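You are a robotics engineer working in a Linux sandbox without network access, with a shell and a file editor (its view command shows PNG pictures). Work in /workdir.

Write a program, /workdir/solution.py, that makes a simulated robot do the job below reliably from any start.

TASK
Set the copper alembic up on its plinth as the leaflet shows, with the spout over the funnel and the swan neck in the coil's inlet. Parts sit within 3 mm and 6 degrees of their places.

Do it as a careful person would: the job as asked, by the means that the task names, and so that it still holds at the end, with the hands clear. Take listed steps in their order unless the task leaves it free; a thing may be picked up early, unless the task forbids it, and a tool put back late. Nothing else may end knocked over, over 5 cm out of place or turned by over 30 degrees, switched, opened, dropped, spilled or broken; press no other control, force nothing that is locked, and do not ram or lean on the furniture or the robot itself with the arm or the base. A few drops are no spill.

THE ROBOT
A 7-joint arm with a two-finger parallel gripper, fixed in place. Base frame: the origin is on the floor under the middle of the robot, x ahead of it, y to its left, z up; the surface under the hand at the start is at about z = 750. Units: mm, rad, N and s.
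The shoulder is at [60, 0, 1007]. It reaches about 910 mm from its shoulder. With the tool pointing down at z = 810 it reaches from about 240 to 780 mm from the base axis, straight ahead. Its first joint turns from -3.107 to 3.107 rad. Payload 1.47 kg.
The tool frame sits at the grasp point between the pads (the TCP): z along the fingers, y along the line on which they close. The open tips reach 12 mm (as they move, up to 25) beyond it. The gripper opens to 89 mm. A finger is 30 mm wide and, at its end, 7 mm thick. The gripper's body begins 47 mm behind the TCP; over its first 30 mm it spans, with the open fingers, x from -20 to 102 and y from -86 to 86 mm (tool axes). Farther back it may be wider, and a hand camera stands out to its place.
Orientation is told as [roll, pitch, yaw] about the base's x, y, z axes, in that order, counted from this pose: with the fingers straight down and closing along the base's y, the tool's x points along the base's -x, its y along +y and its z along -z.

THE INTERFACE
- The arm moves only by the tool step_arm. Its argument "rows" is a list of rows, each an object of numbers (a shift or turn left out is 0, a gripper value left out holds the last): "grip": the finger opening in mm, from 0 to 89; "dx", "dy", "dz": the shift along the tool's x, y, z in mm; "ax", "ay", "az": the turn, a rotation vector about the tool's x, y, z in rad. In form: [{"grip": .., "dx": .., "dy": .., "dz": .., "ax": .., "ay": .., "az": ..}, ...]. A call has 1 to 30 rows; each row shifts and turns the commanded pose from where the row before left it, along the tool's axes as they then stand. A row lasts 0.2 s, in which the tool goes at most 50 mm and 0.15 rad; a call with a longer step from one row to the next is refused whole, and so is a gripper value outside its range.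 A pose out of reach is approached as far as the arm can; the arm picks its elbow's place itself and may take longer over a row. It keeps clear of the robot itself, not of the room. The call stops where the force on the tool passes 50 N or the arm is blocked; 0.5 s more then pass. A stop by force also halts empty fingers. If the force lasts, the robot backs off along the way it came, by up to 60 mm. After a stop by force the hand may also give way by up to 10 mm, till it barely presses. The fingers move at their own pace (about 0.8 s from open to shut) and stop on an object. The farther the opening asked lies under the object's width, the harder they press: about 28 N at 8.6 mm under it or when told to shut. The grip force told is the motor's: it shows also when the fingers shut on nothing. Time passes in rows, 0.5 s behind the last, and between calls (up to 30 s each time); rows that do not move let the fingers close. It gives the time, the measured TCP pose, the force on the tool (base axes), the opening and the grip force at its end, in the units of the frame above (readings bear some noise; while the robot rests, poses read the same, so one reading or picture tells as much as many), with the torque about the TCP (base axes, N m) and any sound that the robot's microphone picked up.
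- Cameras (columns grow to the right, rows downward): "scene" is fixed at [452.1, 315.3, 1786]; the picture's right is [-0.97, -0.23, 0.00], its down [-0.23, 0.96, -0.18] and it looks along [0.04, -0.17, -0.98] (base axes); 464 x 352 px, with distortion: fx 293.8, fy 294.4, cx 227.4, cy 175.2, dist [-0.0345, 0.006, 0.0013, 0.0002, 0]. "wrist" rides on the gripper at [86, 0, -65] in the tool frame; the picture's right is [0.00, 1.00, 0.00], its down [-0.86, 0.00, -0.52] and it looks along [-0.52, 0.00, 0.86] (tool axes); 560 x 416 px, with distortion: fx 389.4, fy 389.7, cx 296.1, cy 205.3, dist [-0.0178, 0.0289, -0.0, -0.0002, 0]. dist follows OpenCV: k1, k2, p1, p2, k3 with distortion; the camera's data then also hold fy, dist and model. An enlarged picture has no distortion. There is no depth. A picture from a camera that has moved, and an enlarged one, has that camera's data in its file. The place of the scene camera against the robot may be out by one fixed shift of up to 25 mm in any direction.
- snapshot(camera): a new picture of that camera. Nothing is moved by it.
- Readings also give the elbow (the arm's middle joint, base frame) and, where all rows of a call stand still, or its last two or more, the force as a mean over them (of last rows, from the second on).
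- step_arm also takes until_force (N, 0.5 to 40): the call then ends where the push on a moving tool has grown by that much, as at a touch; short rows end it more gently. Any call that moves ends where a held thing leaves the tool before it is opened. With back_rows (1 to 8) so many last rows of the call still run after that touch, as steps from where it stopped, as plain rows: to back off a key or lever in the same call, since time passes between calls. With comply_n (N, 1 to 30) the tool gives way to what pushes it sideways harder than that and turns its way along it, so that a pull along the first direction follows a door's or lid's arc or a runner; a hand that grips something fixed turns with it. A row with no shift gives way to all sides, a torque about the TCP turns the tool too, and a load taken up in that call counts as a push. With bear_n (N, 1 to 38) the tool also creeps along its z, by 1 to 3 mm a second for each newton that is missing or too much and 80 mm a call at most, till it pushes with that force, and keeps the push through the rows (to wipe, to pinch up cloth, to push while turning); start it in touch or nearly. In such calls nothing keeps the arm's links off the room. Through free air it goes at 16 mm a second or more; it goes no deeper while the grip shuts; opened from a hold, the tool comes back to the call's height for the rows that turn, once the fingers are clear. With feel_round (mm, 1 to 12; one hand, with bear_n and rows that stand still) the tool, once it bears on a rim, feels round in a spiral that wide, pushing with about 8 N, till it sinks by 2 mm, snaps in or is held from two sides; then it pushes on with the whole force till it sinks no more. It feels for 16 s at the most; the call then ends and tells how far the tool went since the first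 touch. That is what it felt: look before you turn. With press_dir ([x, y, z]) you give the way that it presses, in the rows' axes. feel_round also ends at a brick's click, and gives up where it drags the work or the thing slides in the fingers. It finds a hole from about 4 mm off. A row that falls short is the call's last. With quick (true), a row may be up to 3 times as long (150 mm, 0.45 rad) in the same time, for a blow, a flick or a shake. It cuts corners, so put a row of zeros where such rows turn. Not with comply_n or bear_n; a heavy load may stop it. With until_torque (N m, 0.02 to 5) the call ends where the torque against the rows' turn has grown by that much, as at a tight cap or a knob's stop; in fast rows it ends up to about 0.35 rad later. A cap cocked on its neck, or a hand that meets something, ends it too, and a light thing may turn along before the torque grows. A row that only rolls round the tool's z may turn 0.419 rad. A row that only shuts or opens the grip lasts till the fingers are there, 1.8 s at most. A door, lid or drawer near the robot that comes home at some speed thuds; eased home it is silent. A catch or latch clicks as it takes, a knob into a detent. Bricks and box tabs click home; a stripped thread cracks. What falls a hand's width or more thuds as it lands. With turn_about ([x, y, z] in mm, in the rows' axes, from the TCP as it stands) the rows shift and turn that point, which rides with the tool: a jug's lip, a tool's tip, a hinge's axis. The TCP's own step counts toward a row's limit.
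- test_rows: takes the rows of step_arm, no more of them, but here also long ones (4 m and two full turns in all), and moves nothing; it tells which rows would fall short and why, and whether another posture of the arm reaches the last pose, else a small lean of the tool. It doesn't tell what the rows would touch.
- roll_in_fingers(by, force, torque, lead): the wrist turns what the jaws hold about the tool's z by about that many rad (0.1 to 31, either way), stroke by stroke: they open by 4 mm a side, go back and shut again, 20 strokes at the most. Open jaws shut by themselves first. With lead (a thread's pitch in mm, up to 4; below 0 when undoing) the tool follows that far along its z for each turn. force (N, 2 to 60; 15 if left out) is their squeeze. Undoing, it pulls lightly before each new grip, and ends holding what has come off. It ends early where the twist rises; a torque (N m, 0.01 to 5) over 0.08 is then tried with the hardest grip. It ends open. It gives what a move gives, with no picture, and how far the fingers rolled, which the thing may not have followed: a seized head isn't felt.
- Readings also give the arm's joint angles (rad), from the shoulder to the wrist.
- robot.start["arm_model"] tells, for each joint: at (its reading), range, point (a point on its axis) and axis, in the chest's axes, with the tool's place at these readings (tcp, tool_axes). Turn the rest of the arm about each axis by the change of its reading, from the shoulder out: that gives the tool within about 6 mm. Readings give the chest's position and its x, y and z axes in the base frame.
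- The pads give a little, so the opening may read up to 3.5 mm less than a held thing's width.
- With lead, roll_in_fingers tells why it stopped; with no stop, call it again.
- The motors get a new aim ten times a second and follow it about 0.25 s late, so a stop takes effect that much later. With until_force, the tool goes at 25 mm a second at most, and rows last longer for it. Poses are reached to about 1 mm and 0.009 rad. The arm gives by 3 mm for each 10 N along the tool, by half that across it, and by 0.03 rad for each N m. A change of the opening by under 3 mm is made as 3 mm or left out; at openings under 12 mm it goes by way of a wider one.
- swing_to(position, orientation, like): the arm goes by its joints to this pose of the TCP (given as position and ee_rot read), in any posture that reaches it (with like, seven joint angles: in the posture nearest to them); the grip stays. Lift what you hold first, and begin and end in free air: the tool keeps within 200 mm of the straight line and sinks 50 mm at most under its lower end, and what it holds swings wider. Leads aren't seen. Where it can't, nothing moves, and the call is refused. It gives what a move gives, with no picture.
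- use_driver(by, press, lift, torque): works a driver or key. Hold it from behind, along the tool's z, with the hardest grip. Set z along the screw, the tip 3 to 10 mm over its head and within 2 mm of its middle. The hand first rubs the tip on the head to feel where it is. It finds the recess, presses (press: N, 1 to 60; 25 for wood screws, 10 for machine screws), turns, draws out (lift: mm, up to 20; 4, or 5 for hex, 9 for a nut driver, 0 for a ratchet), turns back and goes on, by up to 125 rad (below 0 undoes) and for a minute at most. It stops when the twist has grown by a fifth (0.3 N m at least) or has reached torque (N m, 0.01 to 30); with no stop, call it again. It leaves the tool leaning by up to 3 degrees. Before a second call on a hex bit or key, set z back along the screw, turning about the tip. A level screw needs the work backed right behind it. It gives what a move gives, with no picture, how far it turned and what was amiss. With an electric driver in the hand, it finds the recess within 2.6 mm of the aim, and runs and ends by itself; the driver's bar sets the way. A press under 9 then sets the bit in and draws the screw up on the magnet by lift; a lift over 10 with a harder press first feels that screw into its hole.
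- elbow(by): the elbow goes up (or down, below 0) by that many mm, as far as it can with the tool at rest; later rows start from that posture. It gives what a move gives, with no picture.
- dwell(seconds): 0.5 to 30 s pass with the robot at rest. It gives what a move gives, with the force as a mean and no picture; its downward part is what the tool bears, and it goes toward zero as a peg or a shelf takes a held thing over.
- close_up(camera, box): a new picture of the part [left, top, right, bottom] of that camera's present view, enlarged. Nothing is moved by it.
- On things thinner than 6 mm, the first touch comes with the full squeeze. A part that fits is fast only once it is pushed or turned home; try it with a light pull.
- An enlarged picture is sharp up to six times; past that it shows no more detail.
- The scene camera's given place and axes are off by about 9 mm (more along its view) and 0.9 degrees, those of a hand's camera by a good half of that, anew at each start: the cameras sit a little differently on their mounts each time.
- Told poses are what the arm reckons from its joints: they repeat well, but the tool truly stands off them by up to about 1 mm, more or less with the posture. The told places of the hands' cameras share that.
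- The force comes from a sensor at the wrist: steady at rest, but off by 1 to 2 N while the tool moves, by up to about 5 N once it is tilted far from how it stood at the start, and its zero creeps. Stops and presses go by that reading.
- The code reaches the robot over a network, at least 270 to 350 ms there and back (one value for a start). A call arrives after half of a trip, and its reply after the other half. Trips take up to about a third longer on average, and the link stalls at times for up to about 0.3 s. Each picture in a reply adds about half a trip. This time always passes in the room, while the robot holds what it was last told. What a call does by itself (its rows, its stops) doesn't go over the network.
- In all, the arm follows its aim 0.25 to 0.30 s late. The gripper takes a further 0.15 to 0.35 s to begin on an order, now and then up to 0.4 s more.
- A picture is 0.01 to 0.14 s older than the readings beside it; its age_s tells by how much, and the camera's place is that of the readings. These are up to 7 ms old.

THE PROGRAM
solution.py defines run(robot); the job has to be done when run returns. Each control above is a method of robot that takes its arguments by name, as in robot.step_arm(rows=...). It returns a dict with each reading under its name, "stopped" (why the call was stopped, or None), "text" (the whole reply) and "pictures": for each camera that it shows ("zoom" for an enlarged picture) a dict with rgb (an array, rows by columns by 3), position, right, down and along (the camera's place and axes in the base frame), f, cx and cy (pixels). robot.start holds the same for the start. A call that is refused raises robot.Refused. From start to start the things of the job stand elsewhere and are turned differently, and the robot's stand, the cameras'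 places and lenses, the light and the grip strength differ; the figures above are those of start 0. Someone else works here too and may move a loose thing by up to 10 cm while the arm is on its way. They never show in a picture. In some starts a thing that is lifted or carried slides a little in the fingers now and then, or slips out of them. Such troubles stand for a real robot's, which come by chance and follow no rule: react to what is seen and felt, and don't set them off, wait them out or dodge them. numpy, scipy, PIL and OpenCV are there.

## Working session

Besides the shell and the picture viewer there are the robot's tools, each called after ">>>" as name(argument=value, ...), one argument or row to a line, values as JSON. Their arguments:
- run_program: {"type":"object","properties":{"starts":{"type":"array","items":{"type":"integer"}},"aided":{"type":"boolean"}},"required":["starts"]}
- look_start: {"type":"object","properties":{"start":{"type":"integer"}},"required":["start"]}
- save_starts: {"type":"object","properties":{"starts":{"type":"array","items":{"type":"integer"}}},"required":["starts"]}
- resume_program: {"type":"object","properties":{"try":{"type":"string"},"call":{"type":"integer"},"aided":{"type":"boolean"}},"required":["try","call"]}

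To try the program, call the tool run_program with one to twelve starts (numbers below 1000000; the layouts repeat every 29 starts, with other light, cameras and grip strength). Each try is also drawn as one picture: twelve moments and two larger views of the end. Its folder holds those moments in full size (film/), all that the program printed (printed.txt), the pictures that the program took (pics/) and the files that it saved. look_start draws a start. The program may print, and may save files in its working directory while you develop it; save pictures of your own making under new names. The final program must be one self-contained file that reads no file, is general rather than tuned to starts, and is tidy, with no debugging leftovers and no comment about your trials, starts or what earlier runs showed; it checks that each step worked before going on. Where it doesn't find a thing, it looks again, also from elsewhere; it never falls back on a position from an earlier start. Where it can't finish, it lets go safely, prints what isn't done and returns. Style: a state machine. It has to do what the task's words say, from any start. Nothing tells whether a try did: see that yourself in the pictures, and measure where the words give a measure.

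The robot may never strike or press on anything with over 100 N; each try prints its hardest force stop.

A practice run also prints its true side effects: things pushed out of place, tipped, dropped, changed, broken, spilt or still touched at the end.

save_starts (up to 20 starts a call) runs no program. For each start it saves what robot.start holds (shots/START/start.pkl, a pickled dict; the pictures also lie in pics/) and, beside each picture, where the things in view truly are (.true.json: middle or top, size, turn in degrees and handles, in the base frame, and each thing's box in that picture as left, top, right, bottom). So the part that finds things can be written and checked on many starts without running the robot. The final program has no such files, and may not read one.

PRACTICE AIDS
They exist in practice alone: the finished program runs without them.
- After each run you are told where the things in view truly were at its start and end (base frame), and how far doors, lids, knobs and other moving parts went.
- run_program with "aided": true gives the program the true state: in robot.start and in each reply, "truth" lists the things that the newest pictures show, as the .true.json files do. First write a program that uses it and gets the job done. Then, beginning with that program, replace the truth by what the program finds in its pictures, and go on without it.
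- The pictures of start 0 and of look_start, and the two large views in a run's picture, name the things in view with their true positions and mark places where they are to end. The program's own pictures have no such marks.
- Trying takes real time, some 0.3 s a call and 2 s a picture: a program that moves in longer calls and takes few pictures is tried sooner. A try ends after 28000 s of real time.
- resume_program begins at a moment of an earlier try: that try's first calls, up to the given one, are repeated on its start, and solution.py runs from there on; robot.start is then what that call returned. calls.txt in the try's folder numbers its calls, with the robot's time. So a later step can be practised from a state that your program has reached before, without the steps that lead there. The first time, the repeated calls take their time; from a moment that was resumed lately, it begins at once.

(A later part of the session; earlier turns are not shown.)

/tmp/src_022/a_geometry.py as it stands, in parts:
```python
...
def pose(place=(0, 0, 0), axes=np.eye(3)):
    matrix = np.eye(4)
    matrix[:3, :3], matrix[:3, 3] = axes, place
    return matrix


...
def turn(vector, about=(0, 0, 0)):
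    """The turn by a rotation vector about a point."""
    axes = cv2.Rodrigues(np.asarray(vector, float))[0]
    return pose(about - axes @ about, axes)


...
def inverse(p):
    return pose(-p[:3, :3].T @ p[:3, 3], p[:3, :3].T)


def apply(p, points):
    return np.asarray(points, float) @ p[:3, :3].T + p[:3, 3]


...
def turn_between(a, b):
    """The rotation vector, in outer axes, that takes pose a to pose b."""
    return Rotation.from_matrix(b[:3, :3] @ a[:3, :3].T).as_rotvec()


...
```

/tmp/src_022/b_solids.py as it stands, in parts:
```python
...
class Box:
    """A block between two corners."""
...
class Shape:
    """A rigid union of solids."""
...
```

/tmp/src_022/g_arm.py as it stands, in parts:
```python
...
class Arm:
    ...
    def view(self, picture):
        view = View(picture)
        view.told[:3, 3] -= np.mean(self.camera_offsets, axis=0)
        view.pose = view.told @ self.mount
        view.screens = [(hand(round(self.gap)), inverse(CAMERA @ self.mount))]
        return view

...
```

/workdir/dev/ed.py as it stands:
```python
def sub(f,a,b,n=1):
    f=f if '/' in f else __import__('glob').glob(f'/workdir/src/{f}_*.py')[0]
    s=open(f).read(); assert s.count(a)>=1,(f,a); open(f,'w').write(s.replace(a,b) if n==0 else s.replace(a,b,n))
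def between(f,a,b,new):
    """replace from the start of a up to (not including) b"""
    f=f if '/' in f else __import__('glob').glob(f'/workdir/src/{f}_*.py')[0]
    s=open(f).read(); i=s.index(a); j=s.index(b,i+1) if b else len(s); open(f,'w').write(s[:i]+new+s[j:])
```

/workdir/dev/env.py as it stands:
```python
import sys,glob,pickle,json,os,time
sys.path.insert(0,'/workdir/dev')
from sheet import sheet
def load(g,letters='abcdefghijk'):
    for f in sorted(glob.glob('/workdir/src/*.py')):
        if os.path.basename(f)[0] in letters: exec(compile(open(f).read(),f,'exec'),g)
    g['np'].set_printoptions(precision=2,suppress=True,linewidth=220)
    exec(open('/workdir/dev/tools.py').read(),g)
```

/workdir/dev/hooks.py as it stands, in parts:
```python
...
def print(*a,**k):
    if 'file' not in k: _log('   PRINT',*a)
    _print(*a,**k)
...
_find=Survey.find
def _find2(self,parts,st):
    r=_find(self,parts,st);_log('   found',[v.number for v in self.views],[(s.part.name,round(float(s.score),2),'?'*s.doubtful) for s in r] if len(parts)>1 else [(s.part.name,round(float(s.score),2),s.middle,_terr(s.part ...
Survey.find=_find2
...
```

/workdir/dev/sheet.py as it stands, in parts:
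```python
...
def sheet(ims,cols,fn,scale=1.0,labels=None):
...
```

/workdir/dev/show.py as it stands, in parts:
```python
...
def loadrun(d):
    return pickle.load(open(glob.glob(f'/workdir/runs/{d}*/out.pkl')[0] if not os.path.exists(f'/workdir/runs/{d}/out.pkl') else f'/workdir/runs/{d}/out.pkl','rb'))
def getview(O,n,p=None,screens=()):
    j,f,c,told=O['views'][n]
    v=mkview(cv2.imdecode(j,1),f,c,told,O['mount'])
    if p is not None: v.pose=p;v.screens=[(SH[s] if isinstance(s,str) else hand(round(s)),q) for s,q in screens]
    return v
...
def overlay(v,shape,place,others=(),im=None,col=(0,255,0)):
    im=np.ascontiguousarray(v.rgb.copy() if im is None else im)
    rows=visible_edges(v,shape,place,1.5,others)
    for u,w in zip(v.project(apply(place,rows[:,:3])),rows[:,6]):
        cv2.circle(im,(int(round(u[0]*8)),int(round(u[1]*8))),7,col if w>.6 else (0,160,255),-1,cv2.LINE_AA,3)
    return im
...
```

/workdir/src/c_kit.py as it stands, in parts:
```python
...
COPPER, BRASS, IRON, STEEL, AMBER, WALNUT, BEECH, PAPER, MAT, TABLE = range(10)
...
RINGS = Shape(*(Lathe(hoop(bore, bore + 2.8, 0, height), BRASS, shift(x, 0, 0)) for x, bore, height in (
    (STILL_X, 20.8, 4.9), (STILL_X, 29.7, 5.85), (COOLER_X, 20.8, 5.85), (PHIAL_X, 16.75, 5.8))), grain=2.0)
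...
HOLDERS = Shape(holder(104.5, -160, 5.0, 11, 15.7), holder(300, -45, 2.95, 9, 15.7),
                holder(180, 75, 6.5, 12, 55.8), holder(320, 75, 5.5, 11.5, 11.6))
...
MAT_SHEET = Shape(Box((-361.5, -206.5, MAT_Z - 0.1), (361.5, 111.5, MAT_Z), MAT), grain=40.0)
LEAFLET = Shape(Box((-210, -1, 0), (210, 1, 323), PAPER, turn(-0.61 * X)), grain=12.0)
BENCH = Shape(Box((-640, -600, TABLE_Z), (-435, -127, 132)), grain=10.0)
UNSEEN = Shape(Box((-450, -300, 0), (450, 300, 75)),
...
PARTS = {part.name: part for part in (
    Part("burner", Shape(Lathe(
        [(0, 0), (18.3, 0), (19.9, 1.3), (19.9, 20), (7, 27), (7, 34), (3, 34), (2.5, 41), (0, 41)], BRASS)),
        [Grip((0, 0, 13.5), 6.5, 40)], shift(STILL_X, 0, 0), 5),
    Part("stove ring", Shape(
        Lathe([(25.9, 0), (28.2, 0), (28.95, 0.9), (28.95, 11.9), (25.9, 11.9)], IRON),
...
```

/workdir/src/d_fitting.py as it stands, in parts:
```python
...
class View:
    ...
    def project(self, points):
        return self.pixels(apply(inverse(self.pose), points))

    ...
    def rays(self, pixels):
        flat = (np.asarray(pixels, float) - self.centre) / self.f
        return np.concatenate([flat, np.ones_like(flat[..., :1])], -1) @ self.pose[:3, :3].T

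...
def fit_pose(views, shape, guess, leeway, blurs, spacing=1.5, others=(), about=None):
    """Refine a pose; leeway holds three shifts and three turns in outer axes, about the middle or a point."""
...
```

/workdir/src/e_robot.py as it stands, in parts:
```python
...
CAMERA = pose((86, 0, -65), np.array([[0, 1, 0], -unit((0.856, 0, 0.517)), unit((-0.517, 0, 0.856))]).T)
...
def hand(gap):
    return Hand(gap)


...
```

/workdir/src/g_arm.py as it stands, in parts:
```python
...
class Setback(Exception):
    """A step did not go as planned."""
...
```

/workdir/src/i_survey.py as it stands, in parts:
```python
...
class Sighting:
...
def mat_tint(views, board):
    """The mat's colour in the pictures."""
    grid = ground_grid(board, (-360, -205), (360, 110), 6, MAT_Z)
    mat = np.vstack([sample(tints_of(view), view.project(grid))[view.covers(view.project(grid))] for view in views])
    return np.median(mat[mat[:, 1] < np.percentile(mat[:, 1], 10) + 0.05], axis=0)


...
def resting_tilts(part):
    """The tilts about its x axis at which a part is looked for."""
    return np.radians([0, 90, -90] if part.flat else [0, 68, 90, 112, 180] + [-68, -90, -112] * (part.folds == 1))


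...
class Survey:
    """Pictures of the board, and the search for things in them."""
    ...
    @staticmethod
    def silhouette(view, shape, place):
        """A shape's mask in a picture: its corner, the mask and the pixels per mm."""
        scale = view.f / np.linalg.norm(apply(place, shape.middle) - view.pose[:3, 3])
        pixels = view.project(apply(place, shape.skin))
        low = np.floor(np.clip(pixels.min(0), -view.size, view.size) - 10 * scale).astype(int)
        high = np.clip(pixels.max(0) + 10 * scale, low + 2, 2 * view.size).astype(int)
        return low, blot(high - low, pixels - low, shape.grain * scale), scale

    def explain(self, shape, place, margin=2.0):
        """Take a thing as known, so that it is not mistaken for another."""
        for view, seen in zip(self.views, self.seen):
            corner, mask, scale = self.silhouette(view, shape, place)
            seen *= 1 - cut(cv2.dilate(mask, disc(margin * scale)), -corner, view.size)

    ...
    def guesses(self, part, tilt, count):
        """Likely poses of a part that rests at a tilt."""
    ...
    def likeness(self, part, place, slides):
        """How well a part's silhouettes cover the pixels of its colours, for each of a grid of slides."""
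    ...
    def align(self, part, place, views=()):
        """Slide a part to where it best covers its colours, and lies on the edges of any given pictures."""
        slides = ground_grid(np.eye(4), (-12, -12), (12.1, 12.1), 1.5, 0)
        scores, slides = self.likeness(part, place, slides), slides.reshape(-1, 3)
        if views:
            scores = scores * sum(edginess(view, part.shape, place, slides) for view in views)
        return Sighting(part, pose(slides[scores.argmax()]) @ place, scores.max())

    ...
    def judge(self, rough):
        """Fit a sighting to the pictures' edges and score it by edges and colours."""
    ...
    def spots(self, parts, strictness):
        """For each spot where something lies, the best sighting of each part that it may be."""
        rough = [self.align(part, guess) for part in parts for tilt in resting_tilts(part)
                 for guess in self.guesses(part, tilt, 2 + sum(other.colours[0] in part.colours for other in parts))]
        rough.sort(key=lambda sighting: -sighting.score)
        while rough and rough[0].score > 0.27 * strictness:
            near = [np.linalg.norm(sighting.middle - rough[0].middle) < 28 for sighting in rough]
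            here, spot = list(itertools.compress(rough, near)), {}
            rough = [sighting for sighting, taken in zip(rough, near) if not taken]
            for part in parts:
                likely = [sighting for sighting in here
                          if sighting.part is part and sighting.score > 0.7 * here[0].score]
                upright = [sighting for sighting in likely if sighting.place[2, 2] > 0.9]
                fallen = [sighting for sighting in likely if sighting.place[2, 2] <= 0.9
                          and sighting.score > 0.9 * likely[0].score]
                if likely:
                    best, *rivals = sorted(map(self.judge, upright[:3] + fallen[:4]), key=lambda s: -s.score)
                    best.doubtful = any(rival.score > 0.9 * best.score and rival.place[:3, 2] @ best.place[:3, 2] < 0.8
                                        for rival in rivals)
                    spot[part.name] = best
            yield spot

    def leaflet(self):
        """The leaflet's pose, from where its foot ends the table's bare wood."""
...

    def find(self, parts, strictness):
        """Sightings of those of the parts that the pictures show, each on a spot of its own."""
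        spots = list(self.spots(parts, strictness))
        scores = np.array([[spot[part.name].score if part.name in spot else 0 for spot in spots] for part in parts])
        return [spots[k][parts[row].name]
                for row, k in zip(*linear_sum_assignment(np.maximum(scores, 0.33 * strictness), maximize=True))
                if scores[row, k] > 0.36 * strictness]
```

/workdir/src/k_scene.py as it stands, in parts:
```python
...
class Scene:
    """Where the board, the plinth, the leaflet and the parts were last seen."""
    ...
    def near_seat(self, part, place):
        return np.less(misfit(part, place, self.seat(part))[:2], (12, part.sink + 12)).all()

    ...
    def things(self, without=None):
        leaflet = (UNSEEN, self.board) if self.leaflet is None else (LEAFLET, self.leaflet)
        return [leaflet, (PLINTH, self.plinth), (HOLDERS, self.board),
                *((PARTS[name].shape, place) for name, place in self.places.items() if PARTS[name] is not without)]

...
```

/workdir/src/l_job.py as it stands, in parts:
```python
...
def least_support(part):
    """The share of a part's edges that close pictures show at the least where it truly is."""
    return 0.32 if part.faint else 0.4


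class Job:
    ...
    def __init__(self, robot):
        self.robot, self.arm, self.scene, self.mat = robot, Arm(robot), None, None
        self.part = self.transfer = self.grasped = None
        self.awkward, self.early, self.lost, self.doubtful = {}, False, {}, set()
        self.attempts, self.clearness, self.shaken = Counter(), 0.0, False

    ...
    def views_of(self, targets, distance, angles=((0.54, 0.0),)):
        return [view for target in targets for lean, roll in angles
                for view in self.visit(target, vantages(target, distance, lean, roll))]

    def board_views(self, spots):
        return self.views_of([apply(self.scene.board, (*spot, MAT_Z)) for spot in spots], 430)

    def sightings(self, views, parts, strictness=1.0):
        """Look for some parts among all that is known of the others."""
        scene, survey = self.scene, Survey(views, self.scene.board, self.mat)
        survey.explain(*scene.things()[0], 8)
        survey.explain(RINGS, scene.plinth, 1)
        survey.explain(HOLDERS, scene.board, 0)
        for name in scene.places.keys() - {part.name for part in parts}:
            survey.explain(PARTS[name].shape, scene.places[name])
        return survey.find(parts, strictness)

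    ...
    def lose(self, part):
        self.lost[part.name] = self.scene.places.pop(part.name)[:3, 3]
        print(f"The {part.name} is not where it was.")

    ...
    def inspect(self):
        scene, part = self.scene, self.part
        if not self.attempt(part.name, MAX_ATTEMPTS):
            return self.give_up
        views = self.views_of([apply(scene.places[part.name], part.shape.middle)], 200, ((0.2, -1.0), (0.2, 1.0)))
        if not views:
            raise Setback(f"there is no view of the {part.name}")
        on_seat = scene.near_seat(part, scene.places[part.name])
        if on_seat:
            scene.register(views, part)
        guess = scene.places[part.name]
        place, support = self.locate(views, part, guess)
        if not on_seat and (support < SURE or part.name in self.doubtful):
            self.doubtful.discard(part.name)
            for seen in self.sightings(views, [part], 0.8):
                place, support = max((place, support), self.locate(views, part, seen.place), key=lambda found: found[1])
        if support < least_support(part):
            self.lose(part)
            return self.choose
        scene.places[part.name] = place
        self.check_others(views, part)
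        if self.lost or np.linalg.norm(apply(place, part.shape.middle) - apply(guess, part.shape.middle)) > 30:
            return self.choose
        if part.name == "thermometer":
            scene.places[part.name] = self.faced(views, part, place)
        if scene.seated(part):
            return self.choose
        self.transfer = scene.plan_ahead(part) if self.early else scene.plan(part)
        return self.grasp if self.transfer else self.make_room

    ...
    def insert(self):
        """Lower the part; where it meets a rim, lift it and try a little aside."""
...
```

```bash
cd /workdir && grep -n "" runs/027_start1027/log.txt | sed -n '/GRASP sieve/,$p' | cut -c1-230 | head -50
```

```text
206: 375.1 #195 GRASP sieve
207: 383.6 #198    fit79 grasp           sieve       v[68] sup 0.75 n  305 d[ 0.27  0.16 -0.1 ] r[ 0.2  -0.25  0.  ]
208: 385.7 #199    feel touched=False left[0.21 0.23 0.05] df[-0.2  0.1  0.5] 
209: 388.3 #200    feel touched=False left[-0.28  0.6   0.31] df[ 0.  -0.2 -0.3] 
210: 389.8 #201    grip 0 gap 11.6 force 28.1 f[ 0.4 -0.3  0. ] dz 0.0 q[ 0.19  0.89 -0.01  1.22  0.37  0.83  2.06]
211: 391.8 #203    fit80 look_at_load    sieve       v[69] sup 0.70 n  273 d[ 0.66 -0.4  -0.42] r[-0.19 -0.2  -0.09]
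212: 391.8 #203 CARRY sieve
213: 396.5 #204    STOP time_s: 396.5
214:position: [737.6, 184.4, 943.1]
215:ee_rot: [-0.103, -0.21, 1.812]
216:ft_force: [0.7, 0.0, 0.2]
217:torque: [-0.01, 0.11, 0.01]
218:finger_gap: 0.0
219:gripper_force: 22.1
220:joint angles: [0.166, 0.824, 0.063, 0.946, 0.173, 1.279, 1.506]
221:elbow: [306.9, 45.1, 1167.9]
222:joints allow a turn about the tool's z of: [1.571, -4.887]
223:chest position: [-0.0, -0.0, 1007.0]
224:chest axes: [[1.0, 0.0, 0.0], [0.0, 1.0, 0.0
225: 396.5 #204    !! Setback('the arm stopped: stopped in row 7: the held thing left the tool; the commanded pose is now the measured one')
226: 396.5 #204    PRINT carry: the arm stopped: stopped in row 7: the held thing left the tool; the commanded pose is now the measured one
227: 396.5 #204 RECOVER sieve
228: 396.5 #204    PRINT The sieve is not where it was.
229: 399.3 #205    feel touched=False left[-0.19 -0.51  0.64] df[-0.1  0.  -0.2] 
230: 400.4 #206    feel touched=False left[-0.29 -0.01  0.44] df[-0.1  0.   0. ] 
231: 400.4 #206 SEARCH sieve
232: 405.4 #208    grip 89.0 gap 88.7 force 0.0 f[0.3 0.  0. ] dz -0.8 q[ 0.14  0.1   0.04  2.08 -0.03  0.43  0.04]
233: 412.2 #215    found [70, 71, 72, 73] [('sieve', 0.36, array([988.97, -19.56, 765.16]), '')]
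234: 412.2 #215 INSPECT sieve
235: 412.2 #215    !! Setback('there is no view of the sieve')
236: 412.2 #215    PRINT inspect: there is no view of the sieve
237: 412.2 #215 RECOVER sieve
238: 418.5 #216    feel touched=False left[-0.42 -0.32 -0.2 ] df[-0.3  0.2 -0.3] 
239: 419.6 #217    feel touched=False left[-0.32 -0.52 -0.1 ] df[ 0.1 -0.1  0.3] 
240: 419.6 #217 INSPECT sieve
241: 419.6 #217    !! Setback('there is no view of the sieve')
242: 419.6 #217    PRINT inspect: there is no view of the sieve
243: 419.6 #217 RECOVER sieve
244: 423.9 #218    feel touched=False left[-0.95 -0.4   1.47] df[ 0.1  0.  -0.4] 
245: 425.1 #219    feel touched=False left[-0.85 -0.5   1.07] df[0.2 0.  0.4] 
246: 425.1 #219 INSPECT sieve
247: 425.1 #219    !! Setback('there is no view of the sieve')
248: 425.1 #219    PRINT inspect: there is no view of the sieve
249: 425.1 #219 RECOVER sieve
250: 429.4 #220    feel touched=False left[-0.28 -0.89  1.53] df[-0.1  0.   0.1] 
251: 430.5 #221    feel touched=False left[-0.18 -0.99  1.33] df[ 0.   0.3 -0.2] 
252: 430.5 #221 INSPECT sieve
253: 430.5 #221    !! Setback('there is no view of the sieve')
254: 430.5 #221    PRINT inspect: there is no view of the sieve
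255: 430.5 #221 RECOVER sieve
```

```bash
cd /workdir && python dev/show.py 027_start1027 2 1.3 v70 v71 v72 v73
```

```text
(no output)
```

View /workdir/view/a.png

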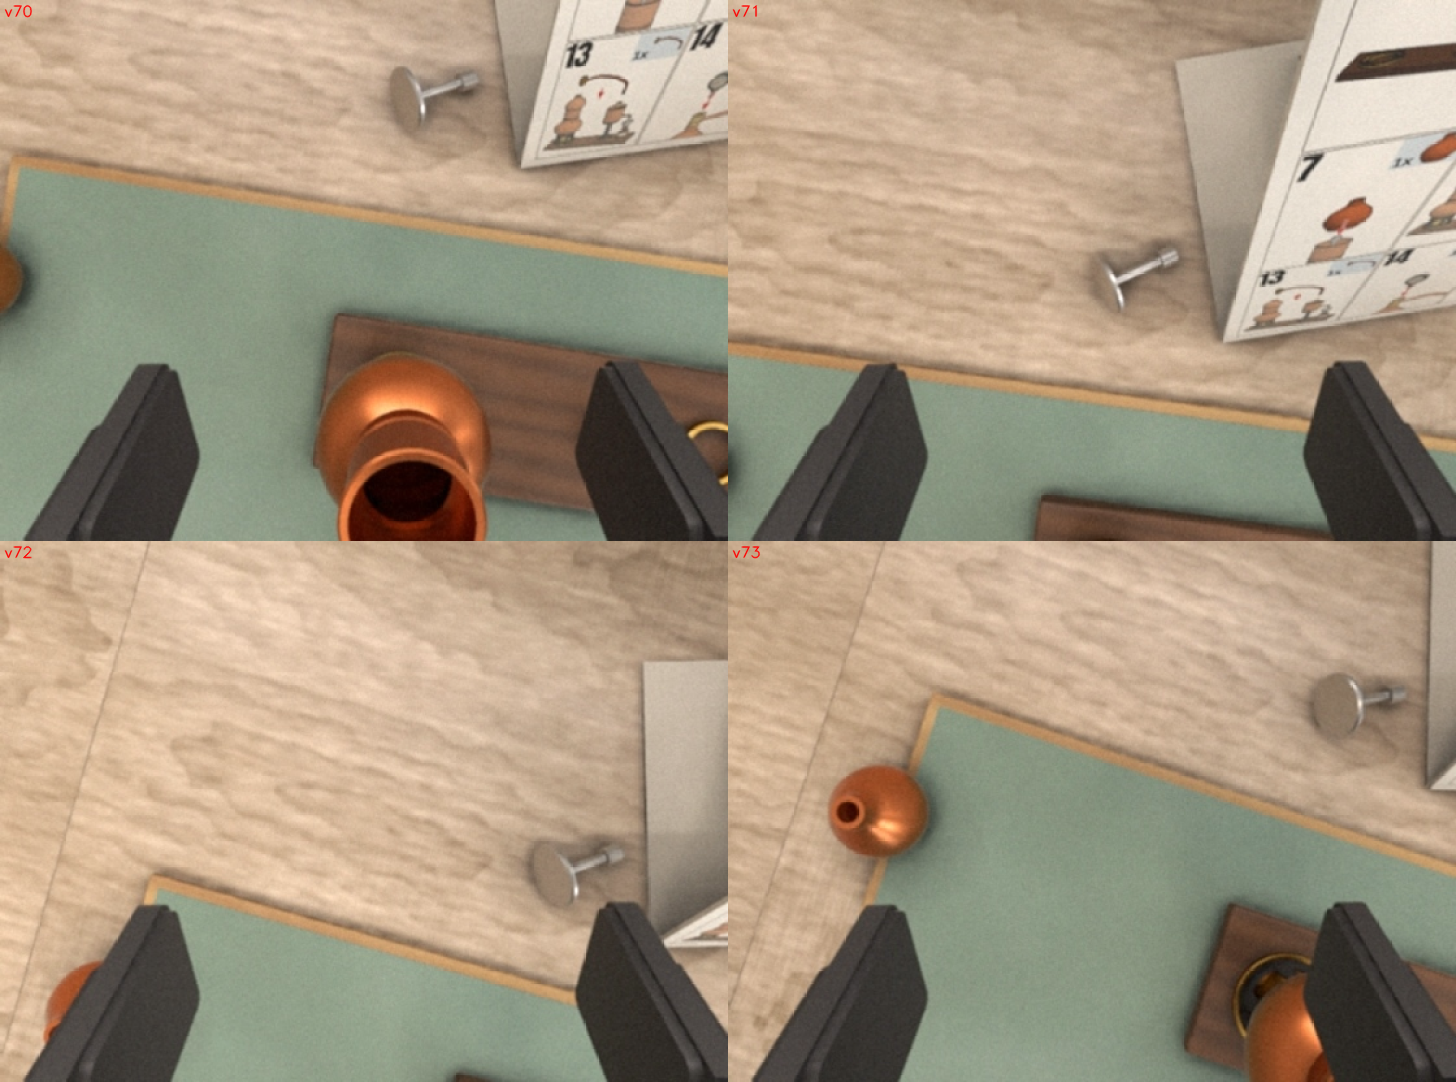

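```bash
cd /workdir && cat dev/tools.py; cat > /tmp/d.py <<'E'
import sys; sys.path.insert(0,'/workdir/dev')
from show import *
import show
load(show.__dict__,'jk');from show import *
O=loadrun('027_start1027');b,p,l,pl=O['scene'];S=Scene(b,p);S.leaflet=l;S.places=pl
def gv(n):
    v=getview(O,n);v.screens=[(hand(89),inverse(CAMERA@O['mount']))];return v
wide=[gv(n) for n in range(7,15)];mat=mat_tint(wide,b)
views=[gv(n) for n in (70,71,72,73)]
part=PARTS['sieve']
sv=Survey(views,b,mat)
sv.explain(*S.things()[0],8);sv.explain(RINGS,p,1);sv.explain(HOLDERS,b,0)
for n in pl:
    if n!='sieve': sv.explain(PARTS[n].shape,pl[n])
ims=[]
for v,o,s in zip(views,sv.materials,sv.seen):
    ims.append((np.dstack([o[STEEL],o[PAPER],1-s])*255).astype(np.uint8))
sheet(ims,2,'view/a.png',1.2,['']*4)
rough=[sv.align(part,g) for t in resting_tilts(part) for g in sv.guesses(part,t,3)]
for r in sorted(rough,key=lambda r:-r.score)[:12]:
    j=sv.judge(r);print(round(r.score,2),r.middle,r.place[:3,2],round(j.score,2))
print(apply(inverse(l),[views[2].pose[:3,3]+ (lambda r:r*(750-views[2].pose[2,3])/r[2])(views[2].rays(np.array([643,660-541])/1.3))]))
print(apply(inverse(l),[views[1].pose[:3,3]+ (lambda r:r*(750-views[1].pose[2,3])/r[2])(views[1].rays(np.array([1175-728,60])/1.3))]))
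E
python /tmp/d.py
```

```text
def draw(view,items,im=None,col=(0,255,0),spacing=1.2):
    im=np.ascontiguousarray(view.rgb.copy() if im is None else im)
    for shape,place in items:
        rows=visible_edges(view,shape,place,spacing)
        for u,w in zip(view.project(apply(place,rows[:,:3])),rows[:,6]):
            cv2.circle(im,(int(round(u[0]*8)),int(round(u[1]*8))),7,col if w>.6 else (0,160,255),-1,cv2.LINE_AA,3)
    return im
NAMES={'burner':'spirit burner','stove ring':'stove ring','boiler':'copper boiler','column':'copper column','sieve':'petal sieve','helmet':'onion helmet','pedestal':'cooler pedestal','phial':'receiver phial','funnel':'phial funnel','bucket':'cooling bucket','coil':'cooling coil','swan neck':'swan neck pipe','thermometer':'dial thermometer'}
def mkview(rgb,f,centre,told,mount,gap=89):
    v=View(dict(f=f,cx=centre[0],cy=centre[1],rgb=rgb,position=told[:3,3],right=told[:3,0],down=told[:3,1],along=told[:3,2]),mount)
    v.screens=[(hand(gap),inverse(CAMERA@mount))]
    return v
def survey_data(start):
    d=sorted(glob.glob(f'/workdir/runs/01[0-2]_start{start}/out.pkl'))[-1]
    log,out=pickle.load(open(d,'rb'))
    if start in (M:=pickle.load(open('/workdir/dev/mounts.pkl','rb'))): out['mount'],out['board'],_=M[start]
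    truth={}
    for l in log:
        for t in l[7] or []: truth[t['name']]=t
    views={tag:[mkview(*l[1:5],out['mount']) for l in log if l[0]==tag] for tag in ('top','cal','survey')}
    return views,out['board'],truth,log
STARTS=[116,117,118,119,120,122,123,128,130,131,134,135,141,142,143]
0.76 [962.94  -3.24 788.06] [-0. -0. -1.] 0.25
0.74 [978.95 -51.74 788.05] [-0. -0. -1.] 0.28
0.72 [973.43 -15.74 773.68] [-0.66  0.66  0.38] 0.3
0.71 [983.42 -24.24 765.09] [0. 0. 1.] 0.36
0.7 [983.93 -53.24 768.44] [-0.   -0.93 -0.37] 0.22
0.68 [975.43 -28.74 768.45] [ 0.24 -0.9  -0.37] 0.29
0.68 [985.44 -56.24 769.62] [-1. -0.  0.] 0.24
0.66 [972.93 -32.74 769.63] [-0.5   0.87  0.  ] 0.23
0.63 [980.93 -32.24 773.68] [0.   0.93 0.37] 0.23
0.62 [980.94 -68.24 769.62] [-0.26  0.97  0.  ] 0.34
0.62 [968.43 -25.24 769.63] [ 0.26 -0.97 -0.  ] 0.34
0.6 [988.44 -74.24 769.62] [ 0.26 -0.97 -0.  ] 0.0
[[-212.9   192.54    0.9 ]]
[[-213.51  191.86    0.9 ]]
```

View /workdir/view/a.png

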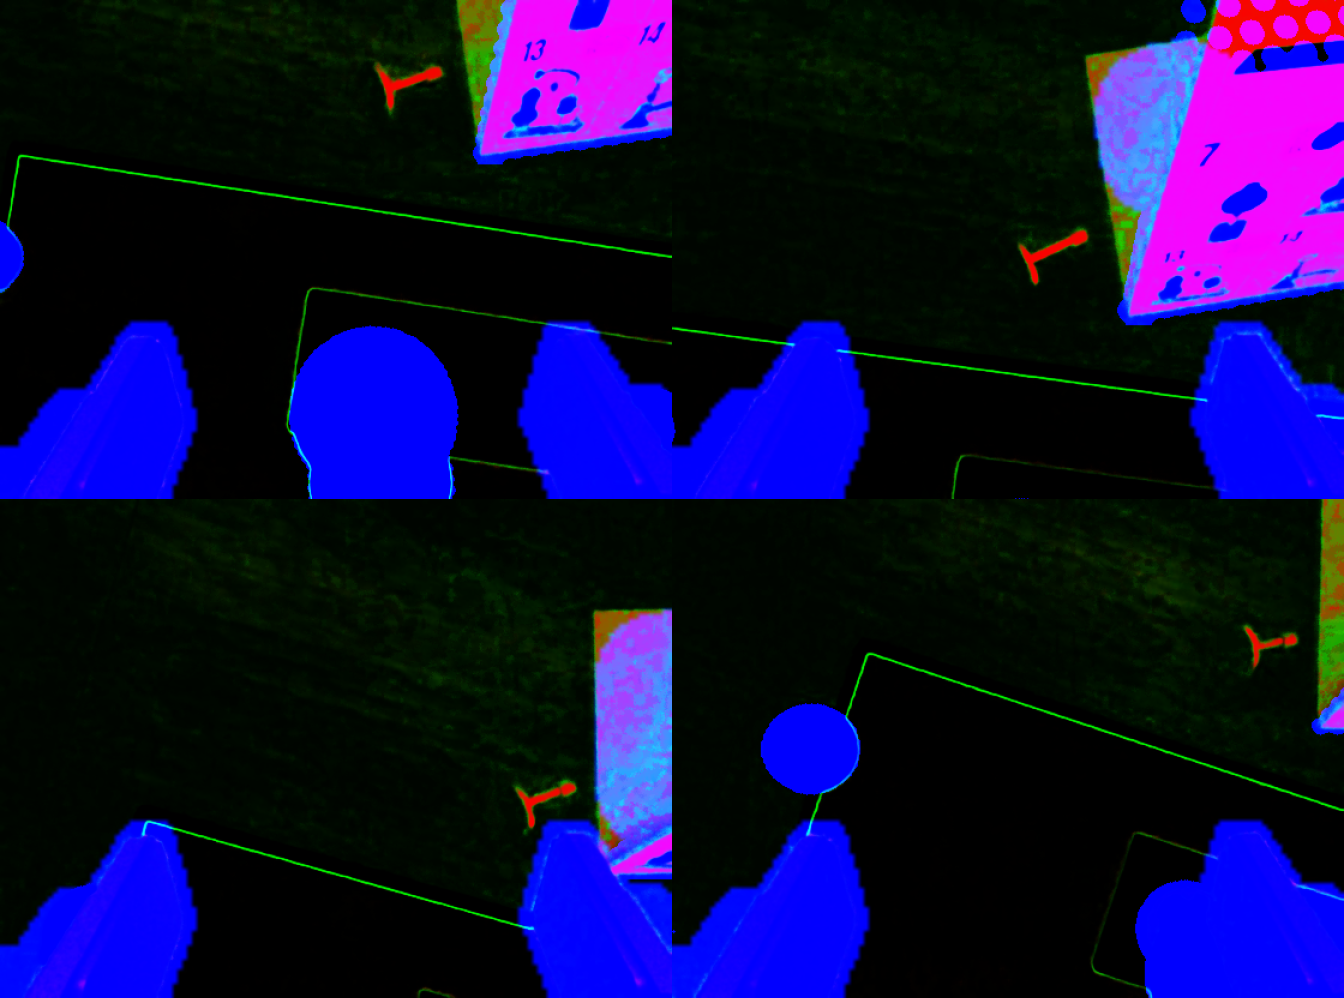

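```bash
cd /workdir && cat src/b_solids.py
```

```text
# -------------------------------------------------------------------- solids
# Each solid tells its signed distance, points on its skin, and the edges that
# an eye sees of it, as rows of point, tangent and weight.

OUTLINE, CREASE = 1.0, 0.5


def edge_rows(points, tangents, weight):
    rows = np.empty((len(points), 7))
    rows[:, :3], rows[:, 3:6], rows[:, 6] = points, tangents, weight
    return rows


class Lathe:
    """A solid of revolution; its (radius, height) profile runs anticlockwise."""

    CELL, BORDER = 0.2, 4.0

    def __init__(self, profile, colour, frame=np.eye(4), stripes=()):
        self.profile, self.colour = np.array(profile, float), colour
        self.frame, self.stripes = frame, stripes
        self.sides = np.roll(self.profile, -1, 0) - self.profile
        self.normals = unit(self.sides[:, ::-1] * (1, -1))

    @cached_property
    def table(self):
        low = np.array([0, self.profile[:, 1].min() - self.BORDER])
        high = self.profile.max(0) + self.BORDER
        grid = np.stack(np.meshgrid(*(np.arange(a, b, self.CELL) for a, b in zip(low, high)),
                                    indexing="ij"), -1)
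        gap, inside = np.full(grid.shape[:2], np.inf), np.zeros(grid.shape[:2], bool)
        for start, side in zip(self.profile, self.sides):
            away = grid - start
            if start[0] > 0 or side[0] != 0:
                share = np.clip(away @ side / (side @ side), 0, 1)
                gap = np.minimum(gap, np.linalg.norm(away - share[..., None] * side, axis=-1))
            if side[1] != 0:
                share = (away[..., 1] + 1e-6) / side[1]
                inside ^= (share >= 0) & (share < 1) & (away[..., 0] < share * side[0])
        return low, np.where(inside, -gap, gap).astype(np.float32)

    def distance(self, points):
        low, table = self.table
        local = apply(inverse(self.frame), points)
        r, z = np.hypot(local[..., 0], local[..., 1]) / self.CELL, (local[..., 2] - low[1]) / self.CELL
        i, j = np.minimum(r, table.shape[0] - 1), np.clip(z, 0, table.shape[1] - 1)
        return table[(i + 0.5).astype(int), (j + 0.5).astype(int)] + self.CELL * np.hypot(r - i, z - j)

    def skin(self, spacing):
        rings = [start + share * side for start, side in zip(self.profile, self.sides)
                 for share in spaced(np.linalg.norm(side), spacing) - spaced(np.linalg.norm(side), spacing)[0]]
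        return apply(self.frame, np.vstack([self.circle(r, z, spacing)[0] for r, z in rings]))

    @staticmethod
    def circle(r, z, spacing):
        angle = 2 * np.pi * spaced(2 * np.pi * r, min(spacing, max(r / 2, 0.1)))
        outward = np.c_[np.cos(angle), np.sin(angle), 0 * angle]
        return r * outward + z * Z, outward

    def edges(self, eye, spacing):
        eye = apply(inverse(self.frame), eye)
        reach, bearing, rows = np.hypot(*eye[:2]), np.arctan2(eye[1], eye[0]), []
        for k, ((r, z), side, normal) in enumerate(zip(self.profile, self.sides, self.normals)):
            before = self.normals[k - 1]
            if r > 0:
                points, outward = self.circle(r, z, spacing)
                across, up = outward @ eye - r, eye[2] - z
                faces = [n[0] * across + n[1] * up > 0 for n in (before, normal)]
                convex = before[0] * normal[1] > before[1] * normal[0]
                weight = np.where(faces[0] != faces[1], OUTLINE * convex,
                                  CREASE * (faces[0] & (before @ normal < 0.75)))
                rows.append(edge_rows(points, outward[:, [1, 0, 2]] * (-1, 1, 0), weight))
            if normal[0] > 0.05:
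                cosine = (r - normal[1] * (eye[2] - z) / normal[0]) / max(reach, 1e-6)
                if abs(cosine) < 1:
                    along = (r, z) + spaced(np.linalg.norm(side), spacing)[:, None] * side
                    for sign in (-1, 1):
                        basis = np.array([heading(bearing + sign * np.arccos(cosine)), Z])
                        weight = OUTLINE * min(1, np.linalg.norm(side) / spacing)
                        rows.append(edge_rows(along @ basis, unit(side) @ basis, weight))
        for r, z in self.stripes:
            points, outward = self.circle(r, z, spacing)
            rows.append(edge_rows(points, outward[:, [1, 0, 2]] * (-1, 1, 0), OUTLINE * (outward @ eye > r)))
        rows = np.vstack(rows)
        return edge_rows(apply(self.frame, rows[:, :3]), rows[:, 3:6] @ self.frame[:3, :3].T, rows[:, 6])


class Tube:
    """A round pipe along a chain of points."""

    CELL = 0.7

    def __init__(self, path, radius, colour):
        self.path, self.radius, self.colour = np.array(path, float), radius, colour

    def stations(self, spacing):
        sides = np.diff(self.path, axis=0)
        marks = np.r_[0, np.cumsum(np.linalg.norm(sides, axis=1))]
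        at = spaced(marks[-1], spacing) * marks[-1]
        k = np.searchsorted(marks, at) - 1
        return self.path[k] + (at - marks[k])[:, None] * unit(sides)[k], unit(sides)[k]

    @cached_property
    def table(self):
        low, high = self.path.min(0) - self.radius - 3, self.path.max(0) + self.radius + 3
        grid = np.stack(np.meshgrid(*(np.arange(a, b, self.CELL) for a, b in zip(low, high)),
                                    indexing="ij"), -1)
        return low, (cKDTree(self.stations(1.0)[0]).query(grid)[0] - self.radius).astype(np.float32)

    def distance(self, points):
        low, table = self.table
        cell = (points - low) / self.CELL
        kept = np.clip(cell, 0, np.array(table.shape) - 1)
        i, j, k = np.moveaxis((kept + 0.5).astype(int), -1, 0)
        return table[i, j, k] + 0.3 + self.CELL * np.linalg.norm(cell - kept, axis=-1)

    def skin(self, spacing):
        centres, along = self.stations(spacing)
        u = unit(np.cross(along, (0.3, 0.9, 0.2)))
        v = np.cross(along, u)
        return np.vstack([centres + self.radius * (np.cos(a) * u + np.sin(a) * v)
                          for a in np.arange(6) * np.pi / 3])

    def edges(self, eye, spacing):
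        centres, along = self.stations(spacing)
        aside = self.radius * unit(np.cross(along, eye - centres))
        return np.vstack([edge_rows(centres + sign * aside, along, OUTLINE) for sign in (-1, 1)])


class Box:
    """A block between two corners."""

    def __init__(self, low, high, colour=None, frame=np.eye(4)):
        self.half, self.colour = np.abs(np.subtract(high, low)) / 2, colour
        self.frame = frame @ pose(np.add(low, high) / 2)

    def distance(self, points):
        out = np.abs(apply(inverse(self.frame), points)) - self.half
        a, b, c = np.moveaxis(out, -1, 0)
        return (np.sqrt(np.maximum(a, 0) ** 2 + np.maximum(b, 0) ** 2 + np.maximum(c, 0) ** 2)
                + np.minimum(np.maximum(np.maximum(a, b), c), 0))

    def skin(self, spacing):
        ticks = [np.linspace(-h, h, int(np.ceil(2 * h / spacing)) + 1) for h in self.half]
        grid = np.stack(np.meshgrid(*ticks), -1).reshape(-1, 3)
        return apply(self.frame, grid[(np.abs(grid) > self.half - 1e-6).any(1)])

    def edges(self, eye, spacing):
        eye, rows = apply(inverse(self.frame), eye), []
        for k, a, b in itertools.product(range(3), (-1, 1), (-1, 1)):
            i, j = (k + 1) % 3, (k + 2) % 3
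            seen = int(a * eye[i] > self.half[i]) + int(b * eye[j] > self.half[j])
            if seen:
                shares = spaced(2 * self.half[k], spacing)
                points = np.tile(self.half, (len(shares), 1))
                points[:, i] *= a
                points[:, j] *= b
                points[:, k] *= 2 * shares - 1
                rows.append(edge_rows(apply(self.frame, points), self.frame[:3, k],
                                      OUTLINE if seen == 1 else CREASE))
        return np.vstack(rows) if rows else np.empty((0, 7))


class Shape:
    """A rigid union of solids."""

    def __init__(self, *solids, halo=-0.3, grain=4.0):
        self.solids, self.halo, self.grain = solids, halo, grain

    @cached_property
    def skin(self):
        return np.vstack([solid.skin(self.grain) for solid in self.solids])

    @cached_property
    def fine_skin(self):
        return np.vstack([solid.skin(0.6 * self.grain) for solid in self.solids])

    @cached_property
    def middle(self):
        return (self.skin.min(0) + self.skin.max(0)) / 2

    @cached_property
    def radius(self):
        return np.linalg.norm(self.skin - self.middle, axis=1).max()

    def distance(self, points):
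        return np.min([solid.distance(points) for solid in self.solids], axis=0)

    def hides(self, points, eye):
        """Which points lie behind the shape, grown by its halo, seen from the eye."""
        rays = unit(eye - points)
        nearest = np.einsum("ij,ij->i", self.middle - points, rays)
        chord = (self.radius + self.halo) ** 2 - ((self.middle - points) ** 2).sum(1) + nearest ** 2
        chord = np.sqrt(np.maximum(chord, 0))
        at = np.maximum(nearest - chord, 0.6)
        end = np.minimum(nearest + chord, np.linalg.norm(eye - points, axis=1))
        hidden, live = np.zeros(len(points), bool), np.flatnonzero(at < end)
        ahead = 0.9 * np.arange(6)
        while len(live):
            gap = self.distance(points[live, None] + (at[live, None] + ahead)[..., None] * rays[live, None])
            hidden[live] = (gap < self.halo).any(1)
            at[live] += ahead[-1] + np.maximum(0.9, 0.7 * (gap[:, -1] - self.halo))
            live = live[~hidden[live] & (at[live] < end[live])]
        return hidden

    def edges(self, eye, spacing):
        rows = np.vstack([solid.edges(eye, spacing) for solid in self.solids])
        rows = rows[rows[:, 6] > 0]
        rows = rows[self.distance(rows[:, :3]) > -0.4]
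        return rows[~self.hides(rows[:, :3], eye)]
```

```bash
cd /workdir && cat > /tmp/e2.py <<'E'
import sys; sys.path.insert(0,'/workdir/dev')
from ed import *
sub('c','LEAFLET = Shape(Box((-210, -1, 0), (210, 1, 323), PAPER, turn(-0.61 * X)), grain=12.0)',
 'LEAFLET = Shape(Box((-210, -1, 0), (210, 1, 323), PAPER, turn(-0.61 * X)),\n                Box((-211, 0, 0), (211, 191, 1), PAPER), grain=12.0)')
sub('i','''    def silhouette(view, shape, place):
''','''    def silhouette(view, shape, place, fine=False):
''')
sub('i','''        pixels = view.project(apply(place, shape.skin))
        low =''','''        pixels = view.project(apply(place, shape.fine_skin if fine else shape.skin))
        low =''')
sub('i','corner, mask, scale = self.silhouette(view, shape, place)\n            seen','corner, mask, scale = self.silhouette(view, shape, place, fine=True)\n            seen')
sub('i','tilt, 2 + sum(','tilt, 3 + sum(')
between('i','    def find(',None,'''    def find(self, parts, strictness, mirages):
        """Sightings of those of the parts that the pictures show, each on a spot of its own.

        A sighting counts for less at a mirage: a point where a close look has shown nothing.
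        """
        def merit(seen):
            return seen.score * 0.85 ** sum(np.linalg.norm(seen.middle - mirage) < 25 for mirage in mirages) if seen else 0

        spots = list(self.spots(parts, strictness))
        scores = np.array([[merit(spot.get(part.name)) for spot in spots] for part in parts])
        return [spots[k][parts[row].name]
                for row, k in zip(*linear_sum_assignment(np.maximum(scores, 0.33 * strictness), maximize=True))
                if scores[row, k] > 0.36 * strictness]
''')
sub('l','survey.find(parts, strictness)','survey.find(parts, strictness, self.mirages)')
sub('l','self.attempts, self.clearness, self.shaken = Counter(), 0.0, False','self.attempts, self.mirages, self.clearness, self.shaken = Counter(), [], 0.0, False')
sub('l','''        views = self.views_of([apply(scene.places[part.name], part.shape.middle)], 200, ((0.2, -1.0), (0.2, 1.0)))
        if not views:
            raise Setback(f"there is no view of the {part.name}")
        on_seat = scene.near_seat(part, scene.places[part.name])
        if on_seat:
''','''        views = self.close_views(apply(scene.places[part.name], part.shape.middle))
        on_seat = scene.near_seat(part, scene.places[part.name])
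        if on_seat:
''')
sub('l','''        if support < least_support(part):
            self.lose(part)
''','''        if support < least_support(part):
            self.mirages.append(Sighting(part, guess, support).middle)
            self.lose(part)
''')
sub('l','''    def board_views(''','''    def close_views(self, target):
        """Pictures of a point from two sides, taken from as near as there is room for."""
        views = []
        for distance, roll in itertools.product((200, 260, 330), (1.0, 2.4)):
            if len(views) < 2:
                views += self.views_of([target], distance, ((0.2, -roll), (0.2, roll)))
        return views

    def board_views(''')
sub('/workdir/dev/hooks.py','def _find2(self,parts,st):\n    r=_find(self,parts,st)','def _find2(self,parts,st,m):\n    r=_find(self,parts,st,m)')
E
python /tmp/e2.py; python /tmp/d.py; cat > /tmp/lf.py <<'E'
import sys; sys.path.insert(0,'/workdir/dev')
from show import *
for d in sorted(glob.glob('runs/027_start*')):
    O=pickle.load(open(d+'/out.pkl','rb'));b,p,l,pl=O['scene']
    def gv(n):
        v=getview(O,n);v.screens=[(hand(89),inverse(CAMERA@O['mount']))];return v
    wide=[gv(n) for n in range(7,15)];mat=mat_tint(wide,b)
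    l2=Survey(wide,b,mat).leaflet();e=inverse(l)@l2
    print(d[-4:],apply(inverse(b),l[:3,3]),e[:3,3],np.degrees(turn_between(l,l2)))
E
python /tmp/lf.py
```

```text
0.34 [823.9   68.72 768.59] [-0.46  0.8  -0.37] 0.23
0.29 [823.41  68.22 769.76] [-0.5   0.87  0.  ] 0.23
0.28 [806.4   99.22 769.77] [ 0.5  -0.87 -0.  ] 0.27
0.28 [809.41  95.22 773.83] [ 0.46 -0.8   0.37] 0.23
0.25 [803.9  102.72 768.6 ] [ 0.46 -0.8  -0.37] 0.28
0.24 [811.4   90.72 768.6 ] [-0.46  0.8  -0.37] 0.23
0.21 [813.9   85.72 769.77] [-0.5   0.87  0.  ] 0.18
0.2 [807.4   89.72 768.59] [ 0.66 -0.66 -0.38] 0.23
0.2 [810.4   89.72 768.59] [ 0.46 -0.8  -0.37] 0.28
0.19 [814.41  84.72 769.76] [ 0.5  -0.87 -0.  ] 0.25
0.19 [815.4   87.22 769.77] [-0.71  0.71  0.  ] 0.13
0.18 [810.9   90.72 765.24] [0. 0. 1.] 0.13
[[-212.9   192.54    0.9 ]]
[[-213.51  191.86    0.9 ]]
1016 [163.48 191.83 -22.95] [ 1.29 -0.01  0.01] [-0.04  0.01 -0.11]
1017 [ 88.84 191.73 -22.98] [ 0.83 -0.02  0.  ] [-0.   -0.   -0.05]
1021 [121.19 216.73 -22.97] [-1.36 -0.04  0.04] [ 0.    0.01 -0.06]
1023 [126.32 203.09 -23.01] [-4.27 -0.2   0.04] [-0.05  0.01 -0.32]
1024 [167.34 173.1  -22.99] [-0.02  0.02  0.01] [ 0.01  0.   -0.01]
1027 [170.3  227.76 -23.01] [-0.93  0.04 -0.  ] [0.04 0.01 0.01]
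1029 [147.74 180.79 -23.  ] [0.05 0.   0.01] [0.01 0.   0.01]
1030 [190.54 209.44 -22.99] [-1.36  0.02 -0.01] [-0.  0. -0.]
1033 [128.63 210.76 -22.97] [-0.9  -0.04 -0.01] [-0.01  0.    0.02]
1034 [178.75 202.19 -23.02] [-0.59  0.03  0.  ] [0.02 0.   0.05]
1038 [ 93.87 221.17 -22.96] [-0.42  0.01  0.  ] [-0.01 -0.    0.  ]
1040 [119.63 201.98 -22.97] [-0.38 -0.01 -0.  ] [-0.01  0.   -0.02]
```

```bash
cd /workdir && cat >> /tmp/d.py <<'E'
ims=[]
for r in sorted(rough,key=lambda r:-r.score)[:9]:
    j=sv.judge(r);lk=sv.likeness(part,j.place,np.zeros((1,1,3)))[0]
    pl2,fit=fit_pose(views,part.shape,j.place,(3, 3, 2, 0.08, 0.08, 0.1), (3, 1.8, 1, 0.6))
    print(round(j.score,2),j.middle,j.place[:3,2],'like',round(lk,2),'refit',round(fit.support,2),apply(pl2,part.shape.middle),pl2[:3,2])
    im=overlay(views[0],part.shape,j.place);ims.append(im[20:140,260:420])
sheet(ims,3,'view/a.png',3,['']*9)
E
python /tmp/d.py | tail -9
```

```text
0.23 [818.21  74.92 765.72] [-0.33  0.82 -0.46] like 0.29 refit 0.23 [815.03  83.91 757.27] [-0.26  0.84 -0.47]
0.23 [820.11  71.62 772.84] [-0.33  0.92 -0.22] like 0.28 refit 0.19 [812.55  81.47 771.28] [-0.26  0.94 -0.21]
0.27 [805.47  99.54 766.66] [ 0.53 -0.85 -0.02] like 0.29 refit 0.25 [811.77  89.71 766.09] [ 0.54 -0.84 -0.02]
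0.23 [808.43  94.69 773.16] [ 0.5  -0.8   0.32] like 0.29 refit 0.17 [813.8   86.48 774.34] [ 0.53 -0.82  0.24]
0.28 [802.37 104.72 765.53] [ 0.52 -0.8  -0.29] like 0.25 refit 0.34 [808.59  95.4  761.84] [ 0.52 -0.8  -0.29]
0.23 [816.2   75.78 768.03] [-0.25  0.82 -0.51] like 0.25 refit 0.21 [813.8   84.89 761.48] [-0.24  0.82 -0.52]
0.18 [819.89  76.61 769.43] [-0.46  0.89  0.02] like 0.23 refit 0.13 [814.53  86.77 769.16] [-0.44  0.9   0.03]
0.23 [801.34 106.26 764.41] [ 0.5  -0.78 -0.37] like 0.21 refit 0.29 [806.    97.19 758.22] [ 0.46 -0.79 -0.4 ]
0.28 [802.42 104.69 765.48] [ 0.52 -0.81 -0.29] like 0.25 refit 0.34 [808.58  95.4  761.86] [ 0.52 -0.8  -0.29]
```

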